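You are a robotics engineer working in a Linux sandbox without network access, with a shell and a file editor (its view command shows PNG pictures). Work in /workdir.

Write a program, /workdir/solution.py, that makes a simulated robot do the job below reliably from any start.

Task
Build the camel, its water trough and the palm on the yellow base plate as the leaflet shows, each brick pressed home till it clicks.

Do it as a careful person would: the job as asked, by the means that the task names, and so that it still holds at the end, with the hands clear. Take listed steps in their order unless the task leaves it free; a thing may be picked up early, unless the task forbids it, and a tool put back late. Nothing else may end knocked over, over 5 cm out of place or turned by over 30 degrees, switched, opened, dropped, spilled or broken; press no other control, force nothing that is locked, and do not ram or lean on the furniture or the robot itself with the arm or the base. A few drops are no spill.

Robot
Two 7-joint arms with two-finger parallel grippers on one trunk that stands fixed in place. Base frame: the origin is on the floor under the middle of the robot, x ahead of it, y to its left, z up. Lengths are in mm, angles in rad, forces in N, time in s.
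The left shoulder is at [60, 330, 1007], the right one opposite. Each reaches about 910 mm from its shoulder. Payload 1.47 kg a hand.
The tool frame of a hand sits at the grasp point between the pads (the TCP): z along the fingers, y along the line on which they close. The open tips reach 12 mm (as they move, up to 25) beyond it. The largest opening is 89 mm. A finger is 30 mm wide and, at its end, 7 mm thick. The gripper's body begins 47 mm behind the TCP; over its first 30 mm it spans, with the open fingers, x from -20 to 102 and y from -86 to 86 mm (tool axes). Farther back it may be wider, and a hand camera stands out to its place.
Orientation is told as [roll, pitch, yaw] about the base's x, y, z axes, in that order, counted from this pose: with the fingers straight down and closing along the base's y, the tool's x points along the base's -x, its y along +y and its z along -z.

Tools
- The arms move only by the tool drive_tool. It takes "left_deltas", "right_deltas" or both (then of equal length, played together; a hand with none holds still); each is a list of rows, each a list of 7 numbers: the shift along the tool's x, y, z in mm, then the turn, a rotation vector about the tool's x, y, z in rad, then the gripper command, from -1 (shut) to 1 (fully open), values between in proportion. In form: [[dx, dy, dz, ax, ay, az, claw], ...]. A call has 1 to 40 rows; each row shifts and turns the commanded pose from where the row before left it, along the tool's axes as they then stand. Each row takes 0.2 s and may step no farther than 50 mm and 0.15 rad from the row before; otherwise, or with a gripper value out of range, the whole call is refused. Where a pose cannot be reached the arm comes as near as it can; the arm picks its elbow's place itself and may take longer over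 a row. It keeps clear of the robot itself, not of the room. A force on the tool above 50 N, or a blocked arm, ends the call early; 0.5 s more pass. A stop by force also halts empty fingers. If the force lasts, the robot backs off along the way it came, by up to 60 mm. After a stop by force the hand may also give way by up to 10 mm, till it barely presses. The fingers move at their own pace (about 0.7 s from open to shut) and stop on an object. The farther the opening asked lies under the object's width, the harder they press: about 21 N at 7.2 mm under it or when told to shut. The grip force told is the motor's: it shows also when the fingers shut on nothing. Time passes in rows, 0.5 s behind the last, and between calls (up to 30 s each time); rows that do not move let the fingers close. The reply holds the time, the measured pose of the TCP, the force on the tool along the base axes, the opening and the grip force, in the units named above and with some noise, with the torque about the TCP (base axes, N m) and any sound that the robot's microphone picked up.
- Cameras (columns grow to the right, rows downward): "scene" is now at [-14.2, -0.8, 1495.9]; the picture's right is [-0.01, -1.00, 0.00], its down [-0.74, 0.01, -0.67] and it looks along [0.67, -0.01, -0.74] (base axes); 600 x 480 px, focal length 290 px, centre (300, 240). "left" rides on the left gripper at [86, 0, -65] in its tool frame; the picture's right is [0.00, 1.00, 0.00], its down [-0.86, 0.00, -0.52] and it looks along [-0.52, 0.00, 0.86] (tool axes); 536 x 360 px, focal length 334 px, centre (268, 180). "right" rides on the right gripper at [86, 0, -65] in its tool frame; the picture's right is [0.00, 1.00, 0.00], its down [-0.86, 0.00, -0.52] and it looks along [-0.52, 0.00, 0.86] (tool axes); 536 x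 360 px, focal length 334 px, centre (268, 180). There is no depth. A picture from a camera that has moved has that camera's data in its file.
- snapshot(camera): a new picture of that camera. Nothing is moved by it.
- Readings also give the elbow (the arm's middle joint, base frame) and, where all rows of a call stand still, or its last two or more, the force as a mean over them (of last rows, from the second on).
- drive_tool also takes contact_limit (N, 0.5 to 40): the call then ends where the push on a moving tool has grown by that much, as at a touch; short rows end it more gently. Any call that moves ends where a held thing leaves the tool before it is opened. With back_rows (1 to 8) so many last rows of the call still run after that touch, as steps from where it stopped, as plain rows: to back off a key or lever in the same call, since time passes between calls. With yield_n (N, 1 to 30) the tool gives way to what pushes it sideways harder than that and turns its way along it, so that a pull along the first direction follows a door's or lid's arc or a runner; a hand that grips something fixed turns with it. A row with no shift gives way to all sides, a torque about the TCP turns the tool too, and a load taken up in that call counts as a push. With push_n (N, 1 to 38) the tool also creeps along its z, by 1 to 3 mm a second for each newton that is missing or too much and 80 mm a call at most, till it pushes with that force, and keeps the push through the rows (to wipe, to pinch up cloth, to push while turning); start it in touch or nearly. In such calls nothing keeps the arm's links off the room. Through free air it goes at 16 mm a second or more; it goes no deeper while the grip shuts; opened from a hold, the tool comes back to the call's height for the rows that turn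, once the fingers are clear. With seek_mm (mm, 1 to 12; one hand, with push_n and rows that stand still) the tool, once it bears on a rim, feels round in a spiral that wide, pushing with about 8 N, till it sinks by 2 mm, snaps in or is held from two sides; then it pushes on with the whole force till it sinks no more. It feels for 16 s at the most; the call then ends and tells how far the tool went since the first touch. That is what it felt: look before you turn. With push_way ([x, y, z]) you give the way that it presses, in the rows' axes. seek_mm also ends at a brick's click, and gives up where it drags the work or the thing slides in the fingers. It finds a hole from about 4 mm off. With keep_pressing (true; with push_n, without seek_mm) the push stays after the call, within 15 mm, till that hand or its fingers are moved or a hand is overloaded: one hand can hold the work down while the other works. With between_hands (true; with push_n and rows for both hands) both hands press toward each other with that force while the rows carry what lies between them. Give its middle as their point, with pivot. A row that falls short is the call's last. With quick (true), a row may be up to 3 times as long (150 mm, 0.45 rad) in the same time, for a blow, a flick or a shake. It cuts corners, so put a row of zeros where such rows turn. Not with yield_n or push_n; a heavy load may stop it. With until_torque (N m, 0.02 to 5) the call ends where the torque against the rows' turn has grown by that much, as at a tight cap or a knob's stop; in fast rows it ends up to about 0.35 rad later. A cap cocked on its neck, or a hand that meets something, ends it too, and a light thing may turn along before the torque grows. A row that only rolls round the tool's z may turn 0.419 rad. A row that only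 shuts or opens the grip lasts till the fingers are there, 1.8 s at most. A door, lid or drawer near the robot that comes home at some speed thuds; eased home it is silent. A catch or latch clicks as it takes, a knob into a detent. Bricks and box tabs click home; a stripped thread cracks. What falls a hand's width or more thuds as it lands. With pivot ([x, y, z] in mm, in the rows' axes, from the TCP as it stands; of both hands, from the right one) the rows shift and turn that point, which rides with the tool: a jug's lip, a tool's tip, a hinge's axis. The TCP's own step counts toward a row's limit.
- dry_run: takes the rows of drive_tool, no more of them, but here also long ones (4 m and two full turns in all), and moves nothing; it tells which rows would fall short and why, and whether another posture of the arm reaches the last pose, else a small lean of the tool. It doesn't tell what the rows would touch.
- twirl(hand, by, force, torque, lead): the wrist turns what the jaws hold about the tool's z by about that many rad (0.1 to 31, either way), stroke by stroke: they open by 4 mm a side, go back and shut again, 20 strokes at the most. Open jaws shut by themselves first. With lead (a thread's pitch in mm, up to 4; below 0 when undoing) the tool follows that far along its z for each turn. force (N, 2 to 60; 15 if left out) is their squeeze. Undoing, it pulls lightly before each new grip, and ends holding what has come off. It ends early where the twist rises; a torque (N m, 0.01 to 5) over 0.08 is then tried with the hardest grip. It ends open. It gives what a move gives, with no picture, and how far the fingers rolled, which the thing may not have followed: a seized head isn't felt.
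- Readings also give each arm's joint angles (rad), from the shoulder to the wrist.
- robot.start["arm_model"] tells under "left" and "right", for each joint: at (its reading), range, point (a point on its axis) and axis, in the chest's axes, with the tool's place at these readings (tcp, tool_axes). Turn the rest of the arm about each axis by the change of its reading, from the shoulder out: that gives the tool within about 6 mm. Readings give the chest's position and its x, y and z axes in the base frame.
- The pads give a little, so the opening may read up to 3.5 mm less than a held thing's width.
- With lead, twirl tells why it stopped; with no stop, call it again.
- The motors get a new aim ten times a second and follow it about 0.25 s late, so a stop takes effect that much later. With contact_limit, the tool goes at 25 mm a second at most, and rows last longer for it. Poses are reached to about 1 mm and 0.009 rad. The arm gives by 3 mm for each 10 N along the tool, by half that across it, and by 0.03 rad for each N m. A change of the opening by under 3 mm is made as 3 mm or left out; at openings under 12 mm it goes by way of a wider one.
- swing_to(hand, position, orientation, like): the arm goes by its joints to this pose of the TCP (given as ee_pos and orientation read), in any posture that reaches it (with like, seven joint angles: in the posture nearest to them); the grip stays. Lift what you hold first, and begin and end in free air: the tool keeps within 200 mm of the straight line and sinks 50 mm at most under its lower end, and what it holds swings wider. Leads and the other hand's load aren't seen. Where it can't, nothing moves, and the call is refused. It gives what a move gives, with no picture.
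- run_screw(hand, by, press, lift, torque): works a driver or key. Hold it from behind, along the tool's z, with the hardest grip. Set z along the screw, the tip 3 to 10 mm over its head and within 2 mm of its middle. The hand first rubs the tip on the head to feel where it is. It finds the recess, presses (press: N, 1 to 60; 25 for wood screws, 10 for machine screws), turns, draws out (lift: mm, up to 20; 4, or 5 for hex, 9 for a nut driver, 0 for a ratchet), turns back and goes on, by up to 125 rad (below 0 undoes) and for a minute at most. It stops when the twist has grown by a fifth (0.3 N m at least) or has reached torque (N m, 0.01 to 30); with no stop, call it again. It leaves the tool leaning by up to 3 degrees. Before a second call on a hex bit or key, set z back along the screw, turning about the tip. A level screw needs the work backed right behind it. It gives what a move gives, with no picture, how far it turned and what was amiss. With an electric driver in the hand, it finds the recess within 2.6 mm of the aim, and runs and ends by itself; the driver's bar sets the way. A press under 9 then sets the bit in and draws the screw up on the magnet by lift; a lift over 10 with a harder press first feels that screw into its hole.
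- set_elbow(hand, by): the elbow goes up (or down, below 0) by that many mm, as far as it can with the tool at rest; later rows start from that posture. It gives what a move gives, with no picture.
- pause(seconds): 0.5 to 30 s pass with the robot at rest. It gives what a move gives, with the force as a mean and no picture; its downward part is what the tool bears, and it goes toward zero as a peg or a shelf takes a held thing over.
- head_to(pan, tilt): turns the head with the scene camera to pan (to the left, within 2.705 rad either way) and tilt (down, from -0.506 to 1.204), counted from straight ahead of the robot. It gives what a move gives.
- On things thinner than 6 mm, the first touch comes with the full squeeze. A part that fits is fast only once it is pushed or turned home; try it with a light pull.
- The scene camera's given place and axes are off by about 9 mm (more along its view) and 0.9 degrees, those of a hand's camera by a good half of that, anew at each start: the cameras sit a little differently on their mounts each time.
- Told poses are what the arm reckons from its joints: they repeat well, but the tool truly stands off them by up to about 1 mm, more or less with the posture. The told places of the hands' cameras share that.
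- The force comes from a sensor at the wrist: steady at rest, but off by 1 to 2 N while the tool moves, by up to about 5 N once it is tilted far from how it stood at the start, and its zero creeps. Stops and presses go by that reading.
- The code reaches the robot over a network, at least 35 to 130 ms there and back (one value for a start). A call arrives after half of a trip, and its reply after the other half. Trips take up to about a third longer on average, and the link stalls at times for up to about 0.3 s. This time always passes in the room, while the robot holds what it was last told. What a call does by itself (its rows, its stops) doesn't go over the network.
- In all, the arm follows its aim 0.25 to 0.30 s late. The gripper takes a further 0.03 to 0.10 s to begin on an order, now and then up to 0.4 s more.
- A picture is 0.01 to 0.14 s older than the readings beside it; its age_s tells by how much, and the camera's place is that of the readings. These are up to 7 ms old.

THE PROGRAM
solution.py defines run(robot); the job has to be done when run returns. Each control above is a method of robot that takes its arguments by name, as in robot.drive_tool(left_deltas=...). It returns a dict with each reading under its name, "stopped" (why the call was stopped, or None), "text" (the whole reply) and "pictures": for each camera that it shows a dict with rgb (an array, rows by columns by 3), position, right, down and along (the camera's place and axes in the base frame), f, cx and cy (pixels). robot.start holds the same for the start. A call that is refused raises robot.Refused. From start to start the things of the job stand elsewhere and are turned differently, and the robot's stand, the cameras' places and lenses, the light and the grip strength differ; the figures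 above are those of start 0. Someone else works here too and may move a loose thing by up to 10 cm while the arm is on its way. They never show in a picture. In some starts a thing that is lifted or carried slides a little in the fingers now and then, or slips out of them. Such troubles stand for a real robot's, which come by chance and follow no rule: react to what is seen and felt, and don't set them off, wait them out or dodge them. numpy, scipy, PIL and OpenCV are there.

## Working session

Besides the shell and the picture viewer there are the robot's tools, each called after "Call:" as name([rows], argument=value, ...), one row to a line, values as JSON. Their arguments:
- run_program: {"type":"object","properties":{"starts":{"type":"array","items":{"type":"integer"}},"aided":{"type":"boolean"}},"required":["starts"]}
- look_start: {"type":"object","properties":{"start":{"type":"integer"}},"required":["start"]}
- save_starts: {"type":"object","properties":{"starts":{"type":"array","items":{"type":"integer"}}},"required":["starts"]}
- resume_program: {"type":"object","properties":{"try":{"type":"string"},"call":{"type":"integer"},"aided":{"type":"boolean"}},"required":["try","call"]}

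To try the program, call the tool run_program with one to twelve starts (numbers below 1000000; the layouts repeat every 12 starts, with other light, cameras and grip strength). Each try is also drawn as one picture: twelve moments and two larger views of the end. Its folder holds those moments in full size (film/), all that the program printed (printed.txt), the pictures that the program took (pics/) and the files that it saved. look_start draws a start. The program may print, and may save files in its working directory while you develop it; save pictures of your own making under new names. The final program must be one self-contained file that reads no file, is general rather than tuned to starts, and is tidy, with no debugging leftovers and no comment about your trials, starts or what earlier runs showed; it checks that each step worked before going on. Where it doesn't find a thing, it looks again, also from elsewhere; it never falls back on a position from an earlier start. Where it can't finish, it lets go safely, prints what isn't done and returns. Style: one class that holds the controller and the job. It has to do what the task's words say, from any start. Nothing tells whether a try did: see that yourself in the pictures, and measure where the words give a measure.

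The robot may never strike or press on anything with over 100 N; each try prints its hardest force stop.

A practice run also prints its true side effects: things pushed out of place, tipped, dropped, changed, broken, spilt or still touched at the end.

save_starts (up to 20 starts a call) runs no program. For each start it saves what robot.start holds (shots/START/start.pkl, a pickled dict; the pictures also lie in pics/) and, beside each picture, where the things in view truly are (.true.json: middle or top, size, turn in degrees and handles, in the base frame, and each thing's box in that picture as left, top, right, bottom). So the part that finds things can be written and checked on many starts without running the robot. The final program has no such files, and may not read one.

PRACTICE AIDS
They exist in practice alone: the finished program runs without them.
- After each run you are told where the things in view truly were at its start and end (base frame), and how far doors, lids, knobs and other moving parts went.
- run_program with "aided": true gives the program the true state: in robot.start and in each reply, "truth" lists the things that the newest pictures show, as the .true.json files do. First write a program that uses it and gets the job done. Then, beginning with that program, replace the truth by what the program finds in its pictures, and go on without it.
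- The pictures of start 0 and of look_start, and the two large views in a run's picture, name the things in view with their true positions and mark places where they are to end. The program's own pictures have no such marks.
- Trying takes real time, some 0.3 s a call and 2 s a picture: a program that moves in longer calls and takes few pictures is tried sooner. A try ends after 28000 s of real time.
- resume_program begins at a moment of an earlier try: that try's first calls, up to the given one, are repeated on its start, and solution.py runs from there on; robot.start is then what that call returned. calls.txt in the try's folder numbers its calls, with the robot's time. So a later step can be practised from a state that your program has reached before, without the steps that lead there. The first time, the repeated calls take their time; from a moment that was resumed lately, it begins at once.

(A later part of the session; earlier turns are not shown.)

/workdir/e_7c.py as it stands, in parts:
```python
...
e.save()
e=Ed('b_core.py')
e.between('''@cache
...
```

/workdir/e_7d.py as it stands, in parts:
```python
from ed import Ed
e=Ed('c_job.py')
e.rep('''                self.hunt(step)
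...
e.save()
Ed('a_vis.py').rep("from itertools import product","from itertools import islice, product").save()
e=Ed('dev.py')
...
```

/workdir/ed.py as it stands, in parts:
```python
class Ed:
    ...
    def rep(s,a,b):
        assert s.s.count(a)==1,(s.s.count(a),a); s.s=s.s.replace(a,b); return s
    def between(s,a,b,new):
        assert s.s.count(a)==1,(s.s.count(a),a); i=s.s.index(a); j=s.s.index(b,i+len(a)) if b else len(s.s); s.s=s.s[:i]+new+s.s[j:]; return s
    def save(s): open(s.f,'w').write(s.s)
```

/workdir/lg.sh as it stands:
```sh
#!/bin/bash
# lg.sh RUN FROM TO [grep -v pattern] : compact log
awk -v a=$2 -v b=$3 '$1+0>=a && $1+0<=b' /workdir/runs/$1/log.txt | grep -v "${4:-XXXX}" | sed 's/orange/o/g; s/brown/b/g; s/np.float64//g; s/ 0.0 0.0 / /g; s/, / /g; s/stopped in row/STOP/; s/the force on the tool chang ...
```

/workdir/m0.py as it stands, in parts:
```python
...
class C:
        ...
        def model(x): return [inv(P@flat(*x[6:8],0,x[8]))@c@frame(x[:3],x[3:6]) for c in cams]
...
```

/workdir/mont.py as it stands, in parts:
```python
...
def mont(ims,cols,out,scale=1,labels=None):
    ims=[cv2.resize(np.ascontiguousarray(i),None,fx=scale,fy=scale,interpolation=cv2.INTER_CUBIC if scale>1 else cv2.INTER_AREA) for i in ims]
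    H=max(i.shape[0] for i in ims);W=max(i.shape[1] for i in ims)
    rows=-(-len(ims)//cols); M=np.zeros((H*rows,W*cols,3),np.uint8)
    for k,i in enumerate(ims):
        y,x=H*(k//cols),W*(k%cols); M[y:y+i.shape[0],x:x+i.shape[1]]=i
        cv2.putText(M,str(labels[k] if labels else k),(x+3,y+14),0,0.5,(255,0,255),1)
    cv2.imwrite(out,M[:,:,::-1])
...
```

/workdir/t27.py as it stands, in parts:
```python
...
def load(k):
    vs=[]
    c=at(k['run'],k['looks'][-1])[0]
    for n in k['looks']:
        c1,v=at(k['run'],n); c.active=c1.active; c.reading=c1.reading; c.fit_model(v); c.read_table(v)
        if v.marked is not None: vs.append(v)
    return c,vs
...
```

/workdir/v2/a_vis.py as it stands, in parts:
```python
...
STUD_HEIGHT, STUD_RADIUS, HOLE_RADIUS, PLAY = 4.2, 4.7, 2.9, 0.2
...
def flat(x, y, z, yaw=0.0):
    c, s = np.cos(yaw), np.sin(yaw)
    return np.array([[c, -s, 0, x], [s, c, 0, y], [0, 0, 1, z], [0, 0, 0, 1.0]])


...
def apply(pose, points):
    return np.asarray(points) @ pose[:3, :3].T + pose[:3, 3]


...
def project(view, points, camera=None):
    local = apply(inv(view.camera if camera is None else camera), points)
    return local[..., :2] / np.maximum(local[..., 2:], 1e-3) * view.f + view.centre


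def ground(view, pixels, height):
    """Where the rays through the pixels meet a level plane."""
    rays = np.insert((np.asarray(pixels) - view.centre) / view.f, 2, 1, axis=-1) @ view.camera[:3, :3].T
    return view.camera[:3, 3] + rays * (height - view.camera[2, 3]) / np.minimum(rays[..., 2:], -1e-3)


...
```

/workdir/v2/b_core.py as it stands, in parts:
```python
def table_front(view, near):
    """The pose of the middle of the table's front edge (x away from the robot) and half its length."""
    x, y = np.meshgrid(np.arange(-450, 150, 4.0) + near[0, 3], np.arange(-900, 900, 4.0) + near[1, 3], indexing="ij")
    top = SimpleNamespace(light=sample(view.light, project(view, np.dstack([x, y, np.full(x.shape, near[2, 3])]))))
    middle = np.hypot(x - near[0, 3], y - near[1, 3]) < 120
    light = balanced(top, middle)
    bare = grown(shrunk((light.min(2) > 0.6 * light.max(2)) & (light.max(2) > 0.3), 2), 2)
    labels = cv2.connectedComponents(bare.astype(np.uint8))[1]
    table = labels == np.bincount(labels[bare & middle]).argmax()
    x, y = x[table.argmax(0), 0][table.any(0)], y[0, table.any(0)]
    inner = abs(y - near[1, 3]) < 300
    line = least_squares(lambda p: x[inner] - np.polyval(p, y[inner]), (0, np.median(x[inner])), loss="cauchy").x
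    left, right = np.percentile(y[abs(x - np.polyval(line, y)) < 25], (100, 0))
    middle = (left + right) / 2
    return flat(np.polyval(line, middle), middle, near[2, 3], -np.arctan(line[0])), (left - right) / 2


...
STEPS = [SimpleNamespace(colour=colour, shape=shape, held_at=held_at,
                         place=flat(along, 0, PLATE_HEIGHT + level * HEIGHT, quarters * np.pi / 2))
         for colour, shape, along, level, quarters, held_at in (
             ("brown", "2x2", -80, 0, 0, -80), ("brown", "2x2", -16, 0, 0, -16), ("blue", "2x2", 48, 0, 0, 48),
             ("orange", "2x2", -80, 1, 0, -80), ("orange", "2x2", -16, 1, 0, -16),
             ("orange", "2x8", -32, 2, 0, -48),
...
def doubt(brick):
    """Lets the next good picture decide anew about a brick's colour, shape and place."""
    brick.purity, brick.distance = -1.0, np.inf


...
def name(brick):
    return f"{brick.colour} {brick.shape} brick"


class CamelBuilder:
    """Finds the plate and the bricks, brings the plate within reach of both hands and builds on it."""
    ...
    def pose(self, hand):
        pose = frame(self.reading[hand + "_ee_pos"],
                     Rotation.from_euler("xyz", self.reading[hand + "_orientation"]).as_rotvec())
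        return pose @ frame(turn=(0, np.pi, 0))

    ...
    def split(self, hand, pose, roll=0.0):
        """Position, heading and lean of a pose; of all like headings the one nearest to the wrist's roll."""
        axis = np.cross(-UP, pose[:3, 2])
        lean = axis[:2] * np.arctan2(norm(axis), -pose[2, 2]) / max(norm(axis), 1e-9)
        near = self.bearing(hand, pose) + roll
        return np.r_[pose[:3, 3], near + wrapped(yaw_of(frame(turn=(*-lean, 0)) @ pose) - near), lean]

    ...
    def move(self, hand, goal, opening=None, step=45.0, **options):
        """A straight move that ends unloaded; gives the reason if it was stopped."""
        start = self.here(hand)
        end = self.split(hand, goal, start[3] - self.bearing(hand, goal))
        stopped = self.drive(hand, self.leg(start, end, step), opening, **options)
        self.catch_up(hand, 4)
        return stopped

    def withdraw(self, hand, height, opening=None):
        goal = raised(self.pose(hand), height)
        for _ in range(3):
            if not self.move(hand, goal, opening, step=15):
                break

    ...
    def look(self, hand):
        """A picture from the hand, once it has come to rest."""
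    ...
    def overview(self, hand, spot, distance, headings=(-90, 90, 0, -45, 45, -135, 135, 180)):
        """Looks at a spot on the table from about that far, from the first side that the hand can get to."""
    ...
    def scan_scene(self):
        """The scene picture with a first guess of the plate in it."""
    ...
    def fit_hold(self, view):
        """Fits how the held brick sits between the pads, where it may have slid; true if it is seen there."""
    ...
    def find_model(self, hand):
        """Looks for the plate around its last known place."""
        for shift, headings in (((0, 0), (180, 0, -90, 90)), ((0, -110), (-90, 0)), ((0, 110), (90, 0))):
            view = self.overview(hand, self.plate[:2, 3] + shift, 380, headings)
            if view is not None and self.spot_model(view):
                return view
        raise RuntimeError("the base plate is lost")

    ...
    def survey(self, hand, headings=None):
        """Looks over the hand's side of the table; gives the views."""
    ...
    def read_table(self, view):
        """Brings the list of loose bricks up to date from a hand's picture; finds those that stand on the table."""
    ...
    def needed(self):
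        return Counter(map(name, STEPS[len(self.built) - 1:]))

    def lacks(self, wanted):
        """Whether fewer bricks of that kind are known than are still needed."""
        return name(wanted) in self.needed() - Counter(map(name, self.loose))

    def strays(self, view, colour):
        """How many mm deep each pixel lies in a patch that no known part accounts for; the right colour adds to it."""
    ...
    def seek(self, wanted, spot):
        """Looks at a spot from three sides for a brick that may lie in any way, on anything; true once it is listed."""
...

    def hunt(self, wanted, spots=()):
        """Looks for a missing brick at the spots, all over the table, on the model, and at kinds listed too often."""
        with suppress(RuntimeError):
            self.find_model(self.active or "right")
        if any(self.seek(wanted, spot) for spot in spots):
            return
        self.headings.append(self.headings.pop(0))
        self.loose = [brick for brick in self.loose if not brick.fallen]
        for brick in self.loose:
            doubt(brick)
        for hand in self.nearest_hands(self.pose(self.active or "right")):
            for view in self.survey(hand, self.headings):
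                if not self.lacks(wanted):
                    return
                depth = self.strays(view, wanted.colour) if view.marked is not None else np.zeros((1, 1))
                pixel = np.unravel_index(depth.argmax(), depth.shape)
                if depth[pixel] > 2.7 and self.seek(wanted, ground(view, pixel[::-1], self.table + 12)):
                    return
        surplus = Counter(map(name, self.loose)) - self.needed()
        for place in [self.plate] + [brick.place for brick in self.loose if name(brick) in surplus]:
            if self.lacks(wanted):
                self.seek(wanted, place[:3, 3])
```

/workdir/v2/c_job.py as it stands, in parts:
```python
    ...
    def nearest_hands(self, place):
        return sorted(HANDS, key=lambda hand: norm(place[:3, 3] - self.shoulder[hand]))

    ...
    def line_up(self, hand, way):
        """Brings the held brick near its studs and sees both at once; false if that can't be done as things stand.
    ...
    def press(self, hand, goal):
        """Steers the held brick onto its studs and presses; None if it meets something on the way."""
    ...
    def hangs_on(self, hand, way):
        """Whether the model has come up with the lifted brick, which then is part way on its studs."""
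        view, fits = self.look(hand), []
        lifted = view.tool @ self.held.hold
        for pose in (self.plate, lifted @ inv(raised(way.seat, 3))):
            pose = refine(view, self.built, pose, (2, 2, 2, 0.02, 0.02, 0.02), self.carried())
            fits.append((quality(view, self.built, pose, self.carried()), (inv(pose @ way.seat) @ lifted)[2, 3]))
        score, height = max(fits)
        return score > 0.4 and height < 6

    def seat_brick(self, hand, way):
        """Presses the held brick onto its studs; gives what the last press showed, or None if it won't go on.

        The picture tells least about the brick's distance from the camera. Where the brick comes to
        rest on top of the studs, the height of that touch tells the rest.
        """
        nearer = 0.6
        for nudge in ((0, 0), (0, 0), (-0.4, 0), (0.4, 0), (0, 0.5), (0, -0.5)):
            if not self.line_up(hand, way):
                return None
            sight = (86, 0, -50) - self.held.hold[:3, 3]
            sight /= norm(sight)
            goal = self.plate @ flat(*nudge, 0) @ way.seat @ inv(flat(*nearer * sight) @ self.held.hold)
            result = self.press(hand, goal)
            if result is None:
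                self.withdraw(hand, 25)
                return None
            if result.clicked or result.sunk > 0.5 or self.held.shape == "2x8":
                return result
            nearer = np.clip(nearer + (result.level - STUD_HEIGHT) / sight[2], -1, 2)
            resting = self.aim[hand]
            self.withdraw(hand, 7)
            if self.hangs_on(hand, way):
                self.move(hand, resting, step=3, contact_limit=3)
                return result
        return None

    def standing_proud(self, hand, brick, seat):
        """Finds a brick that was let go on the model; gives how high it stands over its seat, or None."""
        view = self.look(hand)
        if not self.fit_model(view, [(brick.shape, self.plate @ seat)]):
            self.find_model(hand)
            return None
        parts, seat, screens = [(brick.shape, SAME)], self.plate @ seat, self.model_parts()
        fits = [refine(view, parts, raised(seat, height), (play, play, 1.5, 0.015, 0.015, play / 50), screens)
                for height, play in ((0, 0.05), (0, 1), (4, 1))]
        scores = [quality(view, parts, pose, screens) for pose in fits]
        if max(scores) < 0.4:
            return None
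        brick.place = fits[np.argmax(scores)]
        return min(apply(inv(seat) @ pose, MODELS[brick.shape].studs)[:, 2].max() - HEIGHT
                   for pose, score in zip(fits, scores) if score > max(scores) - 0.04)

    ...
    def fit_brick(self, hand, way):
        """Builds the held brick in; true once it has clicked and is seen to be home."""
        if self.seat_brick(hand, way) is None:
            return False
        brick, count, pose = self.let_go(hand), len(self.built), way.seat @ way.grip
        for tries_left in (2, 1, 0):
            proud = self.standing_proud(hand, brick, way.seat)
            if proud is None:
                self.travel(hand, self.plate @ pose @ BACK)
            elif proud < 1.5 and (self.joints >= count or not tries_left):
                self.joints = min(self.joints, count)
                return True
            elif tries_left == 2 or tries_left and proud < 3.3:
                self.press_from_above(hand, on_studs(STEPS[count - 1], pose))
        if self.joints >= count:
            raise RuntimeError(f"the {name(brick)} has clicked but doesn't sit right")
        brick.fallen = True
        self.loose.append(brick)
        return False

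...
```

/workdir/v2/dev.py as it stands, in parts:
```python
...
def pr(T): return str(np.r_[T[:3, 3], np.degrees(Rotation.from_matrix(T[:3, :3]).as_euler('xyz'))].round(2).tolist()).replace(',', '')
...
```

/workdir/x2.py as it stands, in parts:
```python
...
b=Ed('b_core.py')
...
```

View /workdir/tmp/m.png

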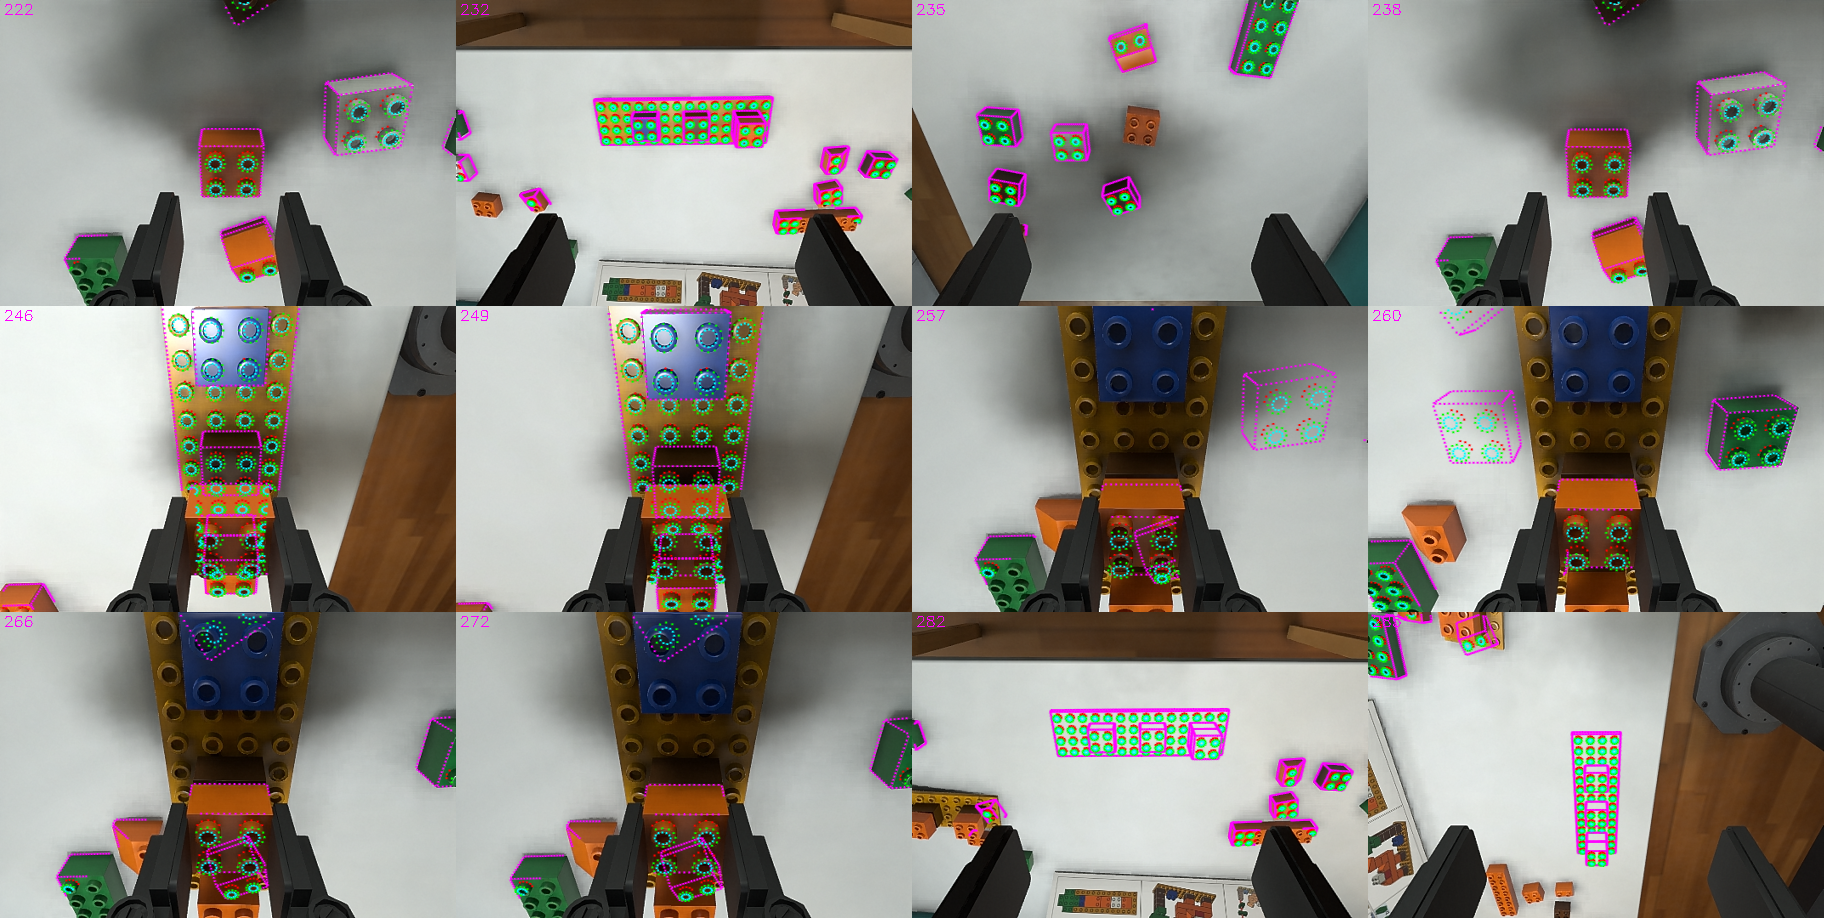

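```bash
cd /workdir && for s in 13 15 22; do echo "--- $s"; ./lg.sh 018_start$s 40 225 "LOOK\|model \|survey\|spot_model\|< seek\|> fit_stray\|REL\|hold\|line_up\|press\|let_go\|proud" 190 | awk '/bring_plate/{exit} {print}' | grep -v "new \[\] gone \[\]" | head -44; done
```

```text
--- 13
 53 117.0 < calibrate (<view> <view> <view> <view> <view>)
 56 125.9 table 16 new ['<o 2x2 sloped [569.42 231.74 740.26 103.9]>'] gone [] 2.1s
 59 130.0 table 19 new ['<green 2x4 [758.98 386.1 740.26 100.84]>' '<o 2x8 [637.12 311.18 740.26 87.84]>' '<red 2x2 [542.21 343.19 740.26 9.84]>'] gone [] 2.6s
 62 134.7 table 21 new ['<b 2x2 [553.1 404.35 740.26 85.11]>' '<o 2x2 [637.16 462.07 740.26 18.95]>'] gone [] 1.2s
 62 134.7 == ADVANCE step 1 b 2x2 brick cpu 22
 62 134.7 > hunt <o 2x2 [-80.0 0.0 25.6 0.0]>
 71 154.6 table 21 new ['<o 2x3 sloped [631.91 470.35 740.26 105.97]>'] gone [] 2.3s
 74 158.7 table 21 new ['<o 2x2 [635.27 462.03 740.26 109.04]>'] gone [] 3.3s
 74 158.7 > seek <o 2x2 [-80.0 0.0 25.6 0.0]> [643.81 118.79 752.26]
 83 173.3 < fit_stray False
 83 173.3 > seek <o 2x2 [-80.0 0.0 25.6 0.0]> [618.15 235.88 752.26]
 92 190.1 < fit_stray False
 92 190.1 > seek <o 2x2 [-80.0 0.0 25.6 0.0]> [766.33 279.64 752.26]
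 101 233.3 < fit_stray False
 111 279.2 > seek <o 2x2 [-80.0 0.0 25.6 0.0]> [ 557.84 -268.8 752.26]
 114 283.1 table 21 new ['<o 2x2 [640.84 -278.04 740.26 -96.61]>'] gone [] 0.9s
 114 283.1 > choose_site
 114 283.1 < choose_site [598.72 15.0 740.26 -90.0]
 114 283.1 > shift <b 2x2 [645.02 147.68 740.26 73.86]>
 114 283.1 > pick left <b 2x2 [645.02 147.68 740.26 73.86]> [0.0 0.0 28.91 180.0 0.0 -90.0] [-0.0 -0.0 28.91 180.0 0.0 -90.0]
 123 298.2 < pick True
 123 298.2 > put_down
 128 308.8 . l 8 [708.1 314.9 768.3] F [-0.8 -0.1 0.3] M [0.01 -0.09 0.0] w 31.6 g 27.5 STOP 8 (left hand): touch
 130 311.2 < shift True
 130 311.2 == ADVANCE step 1 b 2x2 brick cpu 111
 130 311.2 > choose_site
 130 311.2 < choose_site [598.72 15.0 740.26 -90.0]
--- 15
 50 100.3 < calibrate (<view> <view> <view> <view> <view>)
 59 115.8 table 18 new ['<b 2x2 [574.95 382.82 740.26 63.55]>' '<o 2x8 [776.88 317.14 740.26 101.09]>' '<o 2x2 [646.74 363.67 740.26 86.71]>' '<b 2x2 [673.1 266.9 740.26 54.92]>' '<o 2x2 slo
 59 115.8 == ADVANCE step 1 b 2x2 brick cpu 21
 59 115.8 > hunt <red 2x2 [-48.0 0.0 64.0 0.0]>
 72 141.0 > seek <red 2x2 [-48.0 0.0 64.0 0.0]> [ 632.03 -432.32 752.26]
 81 164.5 < fit_stray True
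 81 164.5 > choose_site
 81 164.5 < choose_site [600.75 -0.27 740.26 -90.11]
 81 164.5 > shift <red 2x2 [754.7 -601.98 766.39 -125.59 -10.07 12.02] FALLEN>
 81 164.5 > pick right <red 2x2 [754.7 -601.98 766.39 -125.59 -10.07 12.02] FALLEN> [7.02 -32.16 11.7 -90.0 0.0 12.31] [-0.0 11.7 32.91 90.0 12.31 0.0]
 92 204.8 < pick False
 92 204.8 < shift True
 92 204.8 == ADVANCE step 1 b 2x2 brick cpu 74
 92 204.8 > hunt <red 2x2 [-48.0 0.0 64.0 0.0]>
 104 242.3 > seek <red 2x2 [-48.0 0.0 64.0 0.0]> [ 665.33 -383.81 752.26]
 113 266.4 < fit_stray False
 113 266.4 > seek <red 2x2 [-48.0 0.0 64.0 0.0]> [ 818.21 -594.16 752.26]
 116 274.6 > seek <red 2x2 [-48.0 0.0 64.0 0.0]> [ 818.81 -599.89 752.26]
 126 298.6 table 18 new ['<o 2x2 sloped [764.62 157.42 740.26 -62.61]>'] gone [] 1.5s
 129 303.1 table 20 new ['<green 2x4 [770.57 440.25 740.26 80.28]>' '<red 2x2 [700.51 413.41 740.26 35.03]>'] gone [] 2.6s
 129 303.1 > hunt <o 2x2 [16.0 0.0 64.0 0.0]>
 134 318.4 SWING left [-0.471 0.182 0.159 1.747 -0.031 1.216 -1.876] .0 -356.9 1285.1] chest position: [0.1 -0.1 1007.0] chest axes: [[1.0 0.0 0.0] [0.0 1.0 0.0] [0.0 0.0 1.0]] head pan tilt
 143 336.3 > seek <o 2x2 [16.0 0.0 64.0 0.0]> [ 760.45 -215.34 752.26]
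 152 362.1 < fit_stray False
 152 362.1 > seek <o 2x2 [16.0 0.0 64.0 0.0]> [ 550.46 -607.41 752.26]
 161 417.6 < fit_stray False
 161 417.6 > seek <o 2x2 [16.0 0.0 64.0 0.0]> [ 807.55 -605.65 752.26]
 167 455.9 < fit_stray True
 167 455.9 > choose_site
 167 455.9 < choose_site [600.75 -0.27 740.26 -90.11]
 167 455.9 > shift <o 2x2 [761.84 -605.8 764.6 -138.41 -48.11 40.32] FALLEN>
 167 455.9 > pick right <o 2x2 [761.84 -605.8 764.6 -138.41 -48.11 40.32] FALLEN> [23.43 -13.95 11.7 -90.0 0.0 59.23] [-0.0 11.7 27.27 90.0 59.23 0.0]
 178 494.3 < pick False
 178 494.3 < shift True
 178 494.3 == ADVANCE step 1 b 2x2 brick cpu 248
 178 494.3 > hunt <o 2x2 [-80.0 0.0 25.6 0.0]>
 190 534.7 > seek <o 2x2 [-80.0 0.0 25.6 0.0]> [ 666.41 -393.99 752.26]
 199 557.0 < fit_stray False
 199 557.0 > seek <o 2x2 [-80.0 0.0 25.6 0.0]> [ 617.8 -692.66 752.26]
 208 582.0 < fit_stray False
 208 582.0 > seek <o 2x2 [-80.0 0.0 25.6 0.0]> [ 652.13 -809.1 752.26]
 217 633.4 < fit_stray False
 221 663.8 table 20 new ['<o 2x2 [762.86 157.48 740.26 -64.65]>'] gone [] 1.7s
--- 22
 53 117.9 < calibrate (<view> <view> <view> <view> <view>)
 56 126.8 table 16 new ['<o 2x2 sloped [562.09 230.47 740.06 58.73]>'] gone [] 2.2s
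 59 132.1 table 19 new ['<o 2x8 [641.48 297.87 740.06 89.51]>' '<o 2x2 [781.66 358.38 740.06 15.74]>' '<red 2x2 [549.38 331.67 740.06 11.92]>'] gone [] 2.2s
 62 136.8 table 20 new ['<white 2x2 [675.61 424.26 740.06 14.65]>'] gone [] 0.5s
 62 136.8 == ADVANCE step 1 b 2x2 brick cpu 25
 62 136.8 > hunt <b 2x2 [-80.0 0.0 6.4 0.0]>
 72 157.8 table 20 new ['<white 2x2 [683.55 -344.79 740.06 6.3]>'] gone [] 3.4s
 75 162.0 table 20 new ['<b 2x2 [683.55 -344.83 740.06 6.27]>' '<o 2x3 sloped [706.26 -405.09 740.06 -103.34]>'] gone [] 1.9s
 75 162.0 > seek <b 2x2 [-80.0 0.0 6.4 0.0]> [ 781.86 -266.34 752.06]
 84 177.1 < fit_stray True
 84 177.1 > choose_site
 84 177.1 < choose_site [597.93 13.55 740.06 -90.91]
 84 177.1 > shift <b 2x2 [725.28 -404.12 754.32 83.44 30.21 -107.04] FALLEN>
 84 177.1 > pick right <b 2x2 [725.28 -404.12 754.32 83.44 30.21 -107.04] FALLEN> [-18.06 30.83 11.7 -90.0 0.0 -149.63] [-0.0 11.7 35.73 -90.0 -30.37 -180.0]
 95 204.8 < pick False
 95 204.8 < shift True
 95 204.8 == ADVANCE step 1 b 2x2 brick cpu 48
 95 204.8 > hunt <b 2x2 [-80.0 0.0 6.4 0.0]>
 107 226.7 > seek <b 2x2 [-80.0 0.0 6.4 0.0]> [ 755.71 -105.72 752.06]
 116 242.0 < fit_stray False
 116 242.0 > seek <b 2x2 [-80.0 0.0 6.4 0.0]> [ 613.78 -362.87 752.06]
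 125 279.0 < fit_stray False
 125 279.0 > seek <b 2x2 [-80.0 0.0 6.4 0.0]> [ 701.11 -369.58 752.06]
 134 292.3 < fit_stray False
 141 306.4 table 20 new ['<b 2x2 [675.27 424.2 740.06 14.8]>'] gone [] 1.4s
 144 310.4 > choose_site
 144 310.4 < choose_site [597.93 13.55 740.06 -90.91]
```

```bash
cd /workdir && cat > t35.py <<'EOF'
"what was wrong after exploration"
from dbg import *
for s in range(12,24):
    run=f'018_start{s}'; S,states=pickle.load(open(f'runs/{run}/dev.pkl','rb'))
    ks=sorted(states); st=states[ks[0]]
    have=Counter(map(name,st['loose'])); need=Counter(map(name,STEPS))
    looks=[(n,h[0],T[:2,3].round().tolist()) for n,h,T,*_ in S if n<=ks[0]]
    print(s,len(st['loose']),'lack',dict(need-have),'extra',[(name(b),b.place[:2,3].round().tolist()) for b in st['loose'] if name(b) in have-need], 'half',round(st['half_width']),'front',st['front'][:2,3].round(), len(looks), looks[-3:])
EOF
python t35.py; grep -l -i "bin\|tub\|box\|crate" shots/*/pics/*scene*.true.json | head -3; python - <<'EOF'
import json,glob
for f in sorted(glob.glob('/workdir/shots/*/pics/*.true.json'))[:40]:
    d=json.load(open(f)); d=d if isinstance(d,list) else d.get('things',d)
    o=[(t['name'],t.get('middle',t.get('centre')),t.get('size')) for t in d if 'brick' not in t['name'] and 'plate' not in t['name']]
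    if o: print(f[15:],o)
EOF
```

```text
12 20 lack {} extra [] half 590 front [518. -11.] 18 [(56, 'l', [682.0, 192.0]), (59, 'l', [679.0, 342.0]), (62, 'l', [676.0, 492.0])]
13 21 lack {'orange 2x2 brick': 1} extra [('orange 2x2 sloped brick', [699.0, -157.0]), ('orange 2x2 sloped brick', [643.0, -262.0]), ('orange 2x2 sloped brick', [641.0, -294.0]), ('orange 2x2 sloped brick', [571.0, 231.0])] half 598 front [514.  -6.] 18 [(56, 'l', [679.0, 193.0]), (59, 'l', [679.0, 343.0]), (62, 'l', [680.0, 493.0])]
14 20 lack {} extra [] half 602 front [516.  -1.] 18 [(56, 'l', [682.0, 198.0]), (59, 'l', [682.0, 347.0]), (62, 'l', [682.0, 498.0])]
15 18 lack {'red 2x2 brick': 1, 'green 2x4 brick': 1} extra [] half 756 front [ 515. -163.] 17 [(53, 'l', [681.0, 105.0]), (56, 'l', [681.0, 187.0]), (59, 'l', [681.0, 336.0])]
16 20 lack {'brown 2x2 brick': 1} extra [('white 2x2 brick', [608.0, -402.0]), ('white 2x2 brick', [694.0, 450.0])] half 600 front [514.  -2.] 17 [(52, 'l', [677.0, 198.0]), (55, 'l', [677.0, 347.0]), (58, 'l', [676.0, 498.0])]
17 20 lack {'orange 2x8 brick': 1} extra [('orange 2x2 brick', [648.0, 186.0]), ('orange 2x2 brick', [741.0, -271.0]), ('orange 2x2 brick', [650.0, -278.0]), ('orange 2x2 brick', [719.0, 260.0]), ('orange 2x2 brick', [647.0, 445.0])] half 598 front [513.   0.] 17 [(53, 'l', [678.0, 201.0]), (56, 'l', [677.0, 349.0]), (59, 'l', [676.0, 500.0])]
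18 20 lack {} extra [] half 592 front [516.   2.] 17 [(53, 'l', [682.0, 202.0]), (56, 'l', [681.0, 351.0]), (59, 'l', [682.0, 502.0])]
19 20 lack {'orange 2x2 brick': 1} extra [('brown 2x2 brick', [606.0, 183.0]), ('brown 2x2 brick', [589.0, -148.0]), ('brown 2x2 brick', [765.0, -339.0]), ('brown 2x2 brick', [629.0, -332.0]), ('brown 2x2 brick', [772.0, 279.0]), ('brown 2x2 brick', [704.0, 313.0]), ('brown 2x2 brick', [691.0, 441.0])] half 602 front [511.  -2.] 18 [(56, 'l', [676.0, 197.0]), (59, 'l', [676.0, 348.0]), (62, 'l', [676.0, 498.0])]
20 20 lack {} extra [] half 594 front [515.  -1.] 18 [(57, 'l', [682.0, 195.0]), (60, 'l', [685.0, 345.0]), (63, 'l', [686.0, 496.0])]
21 20 lack {} extra [] half 594 front [516.  -0.] 17 [(53, 'l', [682.0, 200.0]), (56, 'l', [680.0, 349.0]), (59, 'l', [681.0, 499.0])]
22 20 lack {'brown 2x2 brick': 1, 'orange 2x3 sloped brick': 1} extra [('orange 2x2 sloped brick', [746.0, -115.0]), ('white 2x2 brick', [595.0, -395.0]), ('orange 2x2 sloped brick', [708.0, -397.0]), ('orange 2x2 sloped brick', [562.0, 230.0]), ('white 2x2 brick', [676.0, 424.0])] half 600 front [513.   1.] 18 [(56, 'l', [679.0, 198.0]), (59, 'l', [682.0, 348.0]), (62, 'l', [685.0, 498.0])]
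23 20 lack {} extra [] half 590 front [514.   9.] 17 [(53, 'l', [682.0, 205.0]), (56, 'l', [684.0, 355.0]), (59, 'l', [686.0, 505.0])]
shots/0/pics/000_scene.true.json
shots/1/pics/000_scene.true.json
shots/10/pics/000_scene.true.json
```

```bash
cd /workdir && python dbg.py 018_start15 "[53,56,59,72,75,78,81,84,155,164,167,202]" 4 0.85
```

```text
(no output)
```

View /workdir/tmp/m.png

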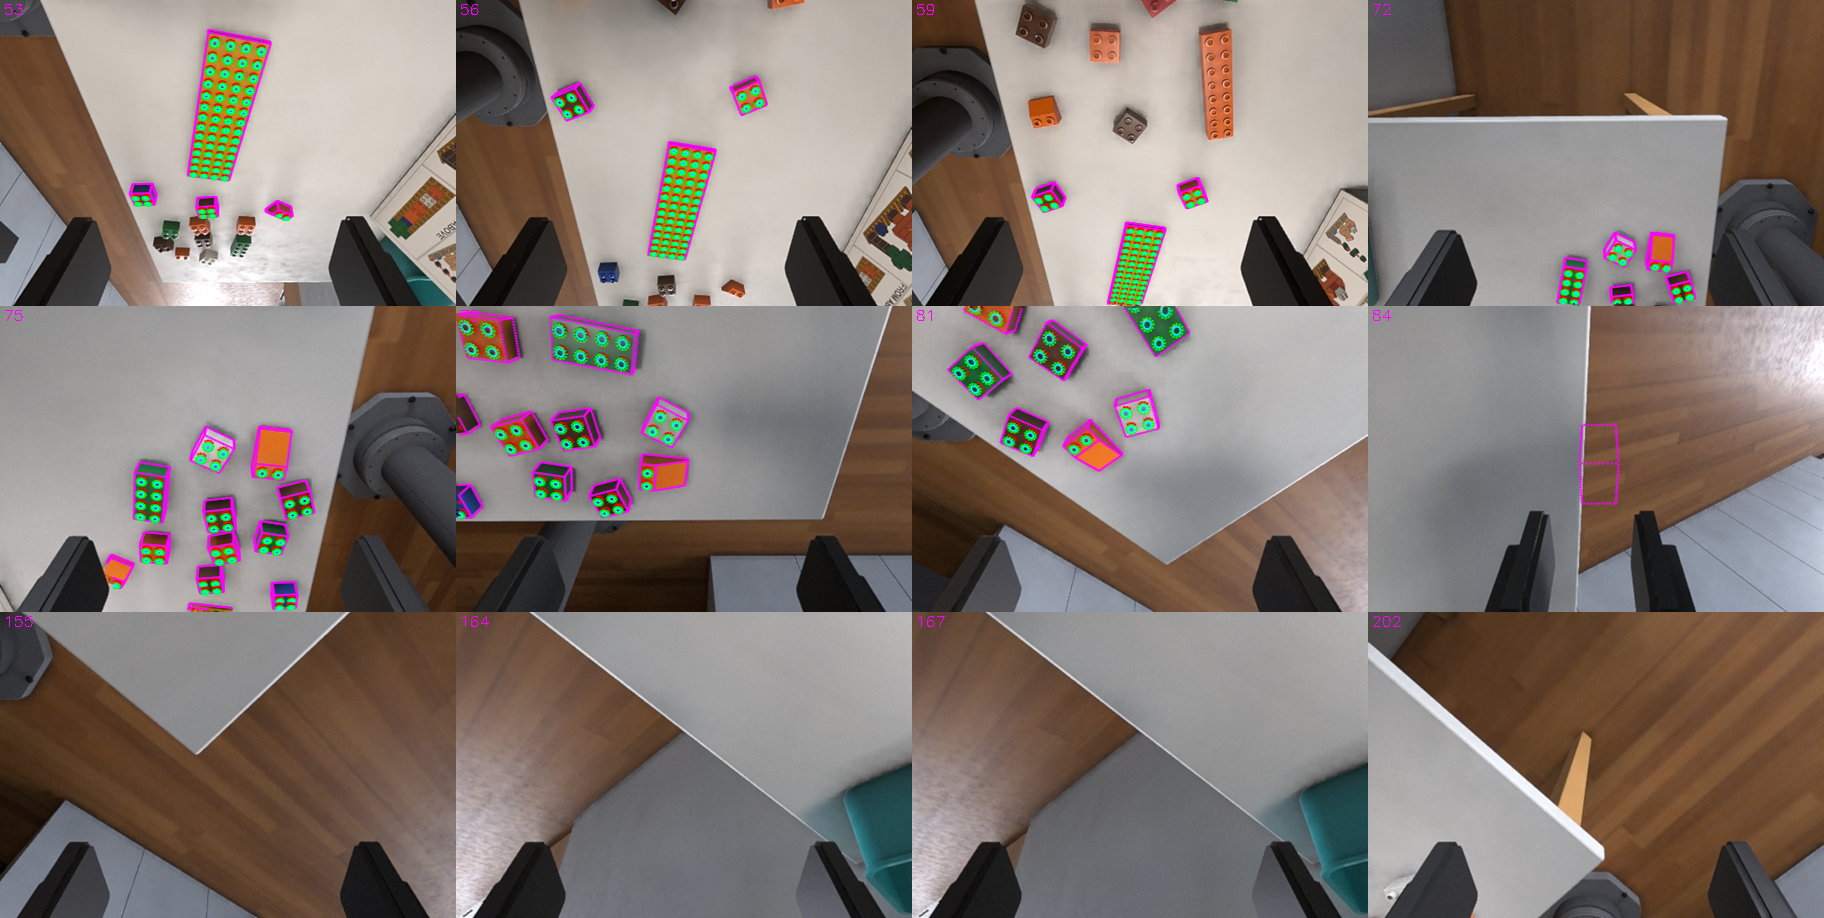

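```bash
cd /workdir && ls runs/018_start15/pics | grep scene; cat > t36.py <<'EOF'
from dbg import *
import inspect as I
def scene(run):
    f=sorted(f for f in glob.glob(f'runs/{run}/pics/*_scene.png') if '/000_' not in f)[0]
    p=json.load(open(f[:-3]+'json')); p['rgb']=cv2.imread(f)[:,:,::-1].copy()
    c=CamelBuilder(Fake); c.robot=SimpleNamespace(head_to=lambda **k:{},snapshot=lambda camera:{'pictures':{'scene':p}})
    return c.scan_scene()
if __name__=='__main__':
    ims=[];lab=[]
    for run in sorted(glob.glob('runs/01[4-9]_start*')+glob.glob('runs/02*_start*')):
        run=run[5:]
        try: v,pl=scene(run)
        except Exception as e: print(run,'ERR',e); continue
        F,h=table_front(v,pl); print(run,pr(F),round(h),end=' | ')
        if run in sys.argv[1:]:
            im=v.rgb.astype(np.uint8).copy()
            for q in project(v,apply(F,[(0,y,0) for y in np.linspace(-h,h,40)])): cv2.circle(im,tuple(q.astype(int)),1,(255,0,255),-1)
            ims.append(im); lab.append(run)
    if ims: mont(ims,3,'tmp/m.png',1,lab)
EOF
python t36.py 018_start15 018_start12 018_start23
```

```text
000_scene.json
000_scene.png
007_scene.json
007_scene.png
014_start0 [517.8  10.6 740.    0.    0.    0. ] 596 | 014_start1 [500.3  -9.8 740.    0.    0.   -0.6] 596 | 014_start2 [497.7   0.3 740.    0.    0.   -0.1] 596 | 014_start3 [521.9  14.3 740.    0.    0.    0.1] 604 | 014_start4 [510.1  19.3 740.    0.    0.    0. ] 596 | 014_start6 [496.8  10.1 740.    0.    0.    0. ] 596 | 014_start7 [507.1  -8.1 740.    0.    0.   -0.5] 600 | 014_start8 [492.4   7.9 740.    0.    0.    0. ] 586 | 015_start2 [497.7   0.3 740.    0.    0.   -0.1] 596 | 015_start5 [528.6 -15.7 740.    0.    0.   -0.6] 600 | 015_start6 [496.7  10.  740.    0.    0.    0. ] 596 | 015_start9 [528.3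  -1.2 740.    0.    0.    0. ] 602 | 016_start0 [517.8  10.6 740.    0.    0.    0. ] 596 | 016_start1 [500.8  -8.8 740.    0.    0.   -0.6] 598 | 016_start10 [535.4  -0.1 740.    0.    0.    0. ] 612 | 016_start2 [497.7   0.3 740.    0.    0.   -0.1] 596 | 016_start3 [523.   14.4 740.    0.    0.    0.5] 604 | 016_start5 [528.3 -15.7 740.    0.    0.   -0.5] 600 | 016_start6 [497.   10.1 740.    0.    0.    0. ] 596 | 016_start9 [528.6  -1.  740.    0.    0.    0.1] 602 | 017_start0 [517.8  10.6 740.    0.    0.    0. ] 596 | 017_start10 [535.4  -0.1 740.    0.    0.    0. ] 612 | 017_start2 [497.5   0.2 740.    0.    0.   -0. ] 596 | 017_start5 [528.  -17.2 740.    0.    0.   -0.6] 598 | 017_start6 [496.8   9.9 740.    0.    0.    0. ] 596 | 018_start12 [508.8  -5.  740.    0.    0.    0.9] 590 | 018_start13 [494.   -7.9 740.    0.    0.    0. ] 598 | 018_start14 [498.  -10.7 740.    0.    0.   -0.1] 602 | 018_start15 [ 506.3 -158.7  740.     0.     0.    -0.1] 756 | 018_start16 [507.7  11.7 740.    0.    0.    0.2] 600 | 018_start17 [507.1   6.2 740.    0.    0.    0. ] 598 | 018_start18 [501.3   1.7 740.    0.    0.    0. ] 592 | 018_start19 [513.1  -0.7 740.    0.    0.   -0. ] 602 | 018_start20 [484.2 -20.8 740.    0.    0.   -0.9] 594 | 018_start21 [519.3  11.2 740.    0.    0.    0. ] 594 | 018_start22 [520.4  -9.6 740.    0.    0.   -0.9] 600 | 018_start23 [508.8  15.9 740.    0.    0.   -1. ] 590 | 
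```

View /workdir/tmp/m.png

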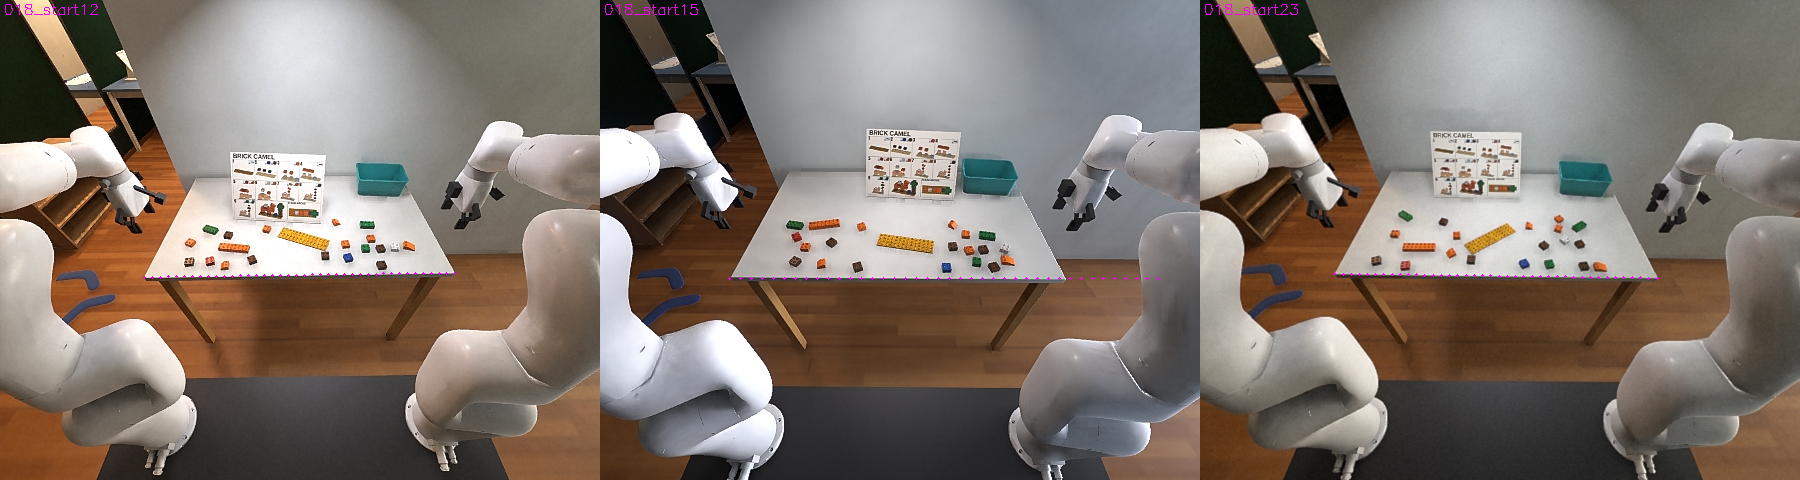

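```bash
cd /workdir && cat > e_7e.py <<'EOF'
from ed import Ed
e=Ed('a_vis.py')
e.rep('''    left, right = np.percentile(y[abs(x - np.polyval(line, y)) < 25], (100, 0))
''','''    edge = y[abs(x - np.polyval(line, y)) < 12]
    right, left = max(np.split(edge, np.flatnonzero(np.diff(edge) > 150) + 1), key=len)[[0, -1]]
''')
e.save()
e=Ed('b_core.py')
e.between('''    def hunt(self, wanted, spots=()):''',None,'''    def stray_spots(self, views, wanted):
        """The places of the four stray patches that are most like the brick."""
        found, spots = [], []
        for view in views:
            if view is not None and view.marked is not None:
                depth = self.strays(view, wanted.colour)
                pixel = np.unravel_index(depth.argmax(), depth.shape)
                found.append((depth[pixel], ground(view, pixel[::-1], self.table + 12)))
        for depth, spot in sorted(found, key=lambda patch: -patch[0]):
            if depth > 2.7 and all(norm(spot - other) > 60 for other in spots):
                spots.append(spot)
        return spots[:4]

    def hunt(self, wanted, spots=()):
        """Looks for a missing brick at the spots, all over the table, at kinds listed too often and on the model."""
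        with suppress(RuntimeError):
            self.find_model(self.active or "right")
        if any(self.seek(wanted, spot) for spot in spots):
            return
        self.headings.append(self.headings.pop(0))
        self.loose, views = [brick for brick in self.loose if not brick.fallen], []
        for brick in self.loose:
            doubt(brick)
        for hand in self.nearest_hands(self.pose(self.active or "right")):
            if self.lacks(wanted):
                views += self.survey(hand, self.headings)
        surplus = Counter(map(name, self.loose)) - self.needed()
        for brick in sorted(self.loose, key=lambda brick: brick.place[1, 3]):
            if self.lacks(wanted) and name(brick) in surplus:
                doubt(brick)
                views.append(self.overview(self.nearest_hands(brick.place)[0], brick.place[:3, 3], 230))
                if views[-1] is not None:
                    self.read_table(views[-1])
        for spot in self.stray_spots(views, wanted) + [self.plate[:3, 3]]:
            if self.lacks(wanted):
                self.seek(wanted, spot)
''')
e.save()
e=Ed('c_job.py')
e.rep('''        view, fits = self.look(hand), []
        lifted = view.tool @ self.held.hold
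''','''        view, fits = self.look(hand), []
        self.fit_hold(view)
        lifted = view.tool @ self.held.hold
''')
e.between('''    def seat_brick(self, hand, way):''','''    def standing_proud(''','''    def seat_brick(self, hand, way):
        """Presses the held brick onto its studs; true once it holds on to them, if only part of the way.

        The picture tells least about the brick's distance from the camera. Where the brick comes to
        rest on top of the studs, the height of that touch tells the rest.
        """
        nearer = 0.6
        for nudge in ((0, 0), (0, 0), (-0.4, 0), (0.4, 0), (0, 0.5), (0, -0.5)):
            if not self.line_up(hand, way):
                return False
            sight = (86, 0, -50) - self.held.hold[:3, 3]
            sight /= norm(sight)
            goal = self.plate @ flat(*nudge, 0) @ way.seat @ inv(flat(*nearer * sight) @ self.held.hold)
            result = self.press(hand, goal)
            if result is not None:
                if result.clicked or result.sunk > 0.5 or self.held.shape == "2x8":
                    return True
                nearer = np.clip(nearer + (result.level - STUD_HEIGHT) / sight[2], -1, 2)
            resting = self.pose(hand)
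            self.withdraw(hand, 7)
            if self.hangs_on(hand, way):
                self.move(hand, resting, step=3, contact_limit=3)
                return True
        return False

''')
e.rep("if self.seat_brick(hand, way) is None:","if not self.seat_brick(hand, way):")
e.save()
EOF
python e_7e.py; python t36.py | tr '|' '\n' | awk '{print $NF}' | sort -n | uniq -c | tr '\n' ' '; grep -l "cases.pkl','wb'" t*.py | head; cat $(grep -l "cases.pkl','wb'" t*.py | head -1)
```

```text
      1         1 586       2 590       1 592       2 594      13 596       4 598       5 600       4 602       2 604       2 612       1 756 t26.py
"collect fit_stray cases"
from dbg import *
import re
cases=[]
for f in sorted(glob.glob('runs/01[56]_start*/log.txt')):
    run=f.split('/')[1]; L=open(f).read().split('\n'); looks=[]; seen=[]
    for i,l in enumerate(L):
        w=l.split()
        if len(w)>2 and w[2]=='LOOK': looks.append(int(w[0]))
        if '> fit_stray' in l:
            k=l.count('<view>'); m=re.search(r'\) <(\w+) (2x\d(?: sloped)?) .*> \[(.*)\]',l)
            spot=np.array(m[3].split(),float); res='True' in L[i+1]
            nxt=[x for x in L[i:i+12] if '> pick' in x and 'FALLEN' in x]
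            tr=[s for s in shots(run) if s[0]==looks[-1]][0][5]
            cases.append(dict(run=run,looks=looks[-k:],colour=m[1],shape=m[2],spot=spot,res=res,truth=tr))
pickle.dump(cases,open('tmp/cases.pkl','wb'))
print(len(cases),Counter((c['run'],c['res']) for c in cases))
print(cases[0]['truth'][:2] if isinstance(cases[0]['truth'],list) else str(cases[0]['truth'])[:900])Traceback (most recent call last):
  File "/workdir/e_7e.py", line 3, in <module>
    e.rep('''    left, right = np.percentile(y[abs(x - np.polyval(line, y)) < 25], (100, 0))
    ~~~~~^^^^^^^^^^^^^^^^^^^^^^^^^^^^^^^^^^^^^^^^^^^^^^^^^^^^^^^^^^^^^^^^^^^^^^^^^^^^^^^^^^^
    ''','''    edge = y[abs(x - np.polyval(line, y)) < 12]
    ^^^^^^^^^^^^^^^^^^^^^^^^^^^^^^^^^^^^^^^^^^^^^^^^^^^^^^
        right, left = max(np.split(edge, np.flatnonzero(np.diff(edge) > 150) + 1), key=len)[[0, -1]]
        ^^^^^^^^^^^^^^^^^^^^^^^^^^^^^^^^^^^^^^^^^^^^^^^^^^^^^^^^^^^^^^^^^^^^^^^^^^^^^^^^^^^^^^^^^^^^
    ''')
    ^^^^
  File "/workdir/ed.py", line 4, in rep
    assert s.s.count(a)==1,(s.s.count(a),a); s.s=s.s.replace(a,b); return s
           ^^^^^^^^^^^^^^^
AssertionError: (0, '    left, right = np.percentile(y[abs(x - np.polyval(line, y)) < 25], (100, 0))\n')
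```

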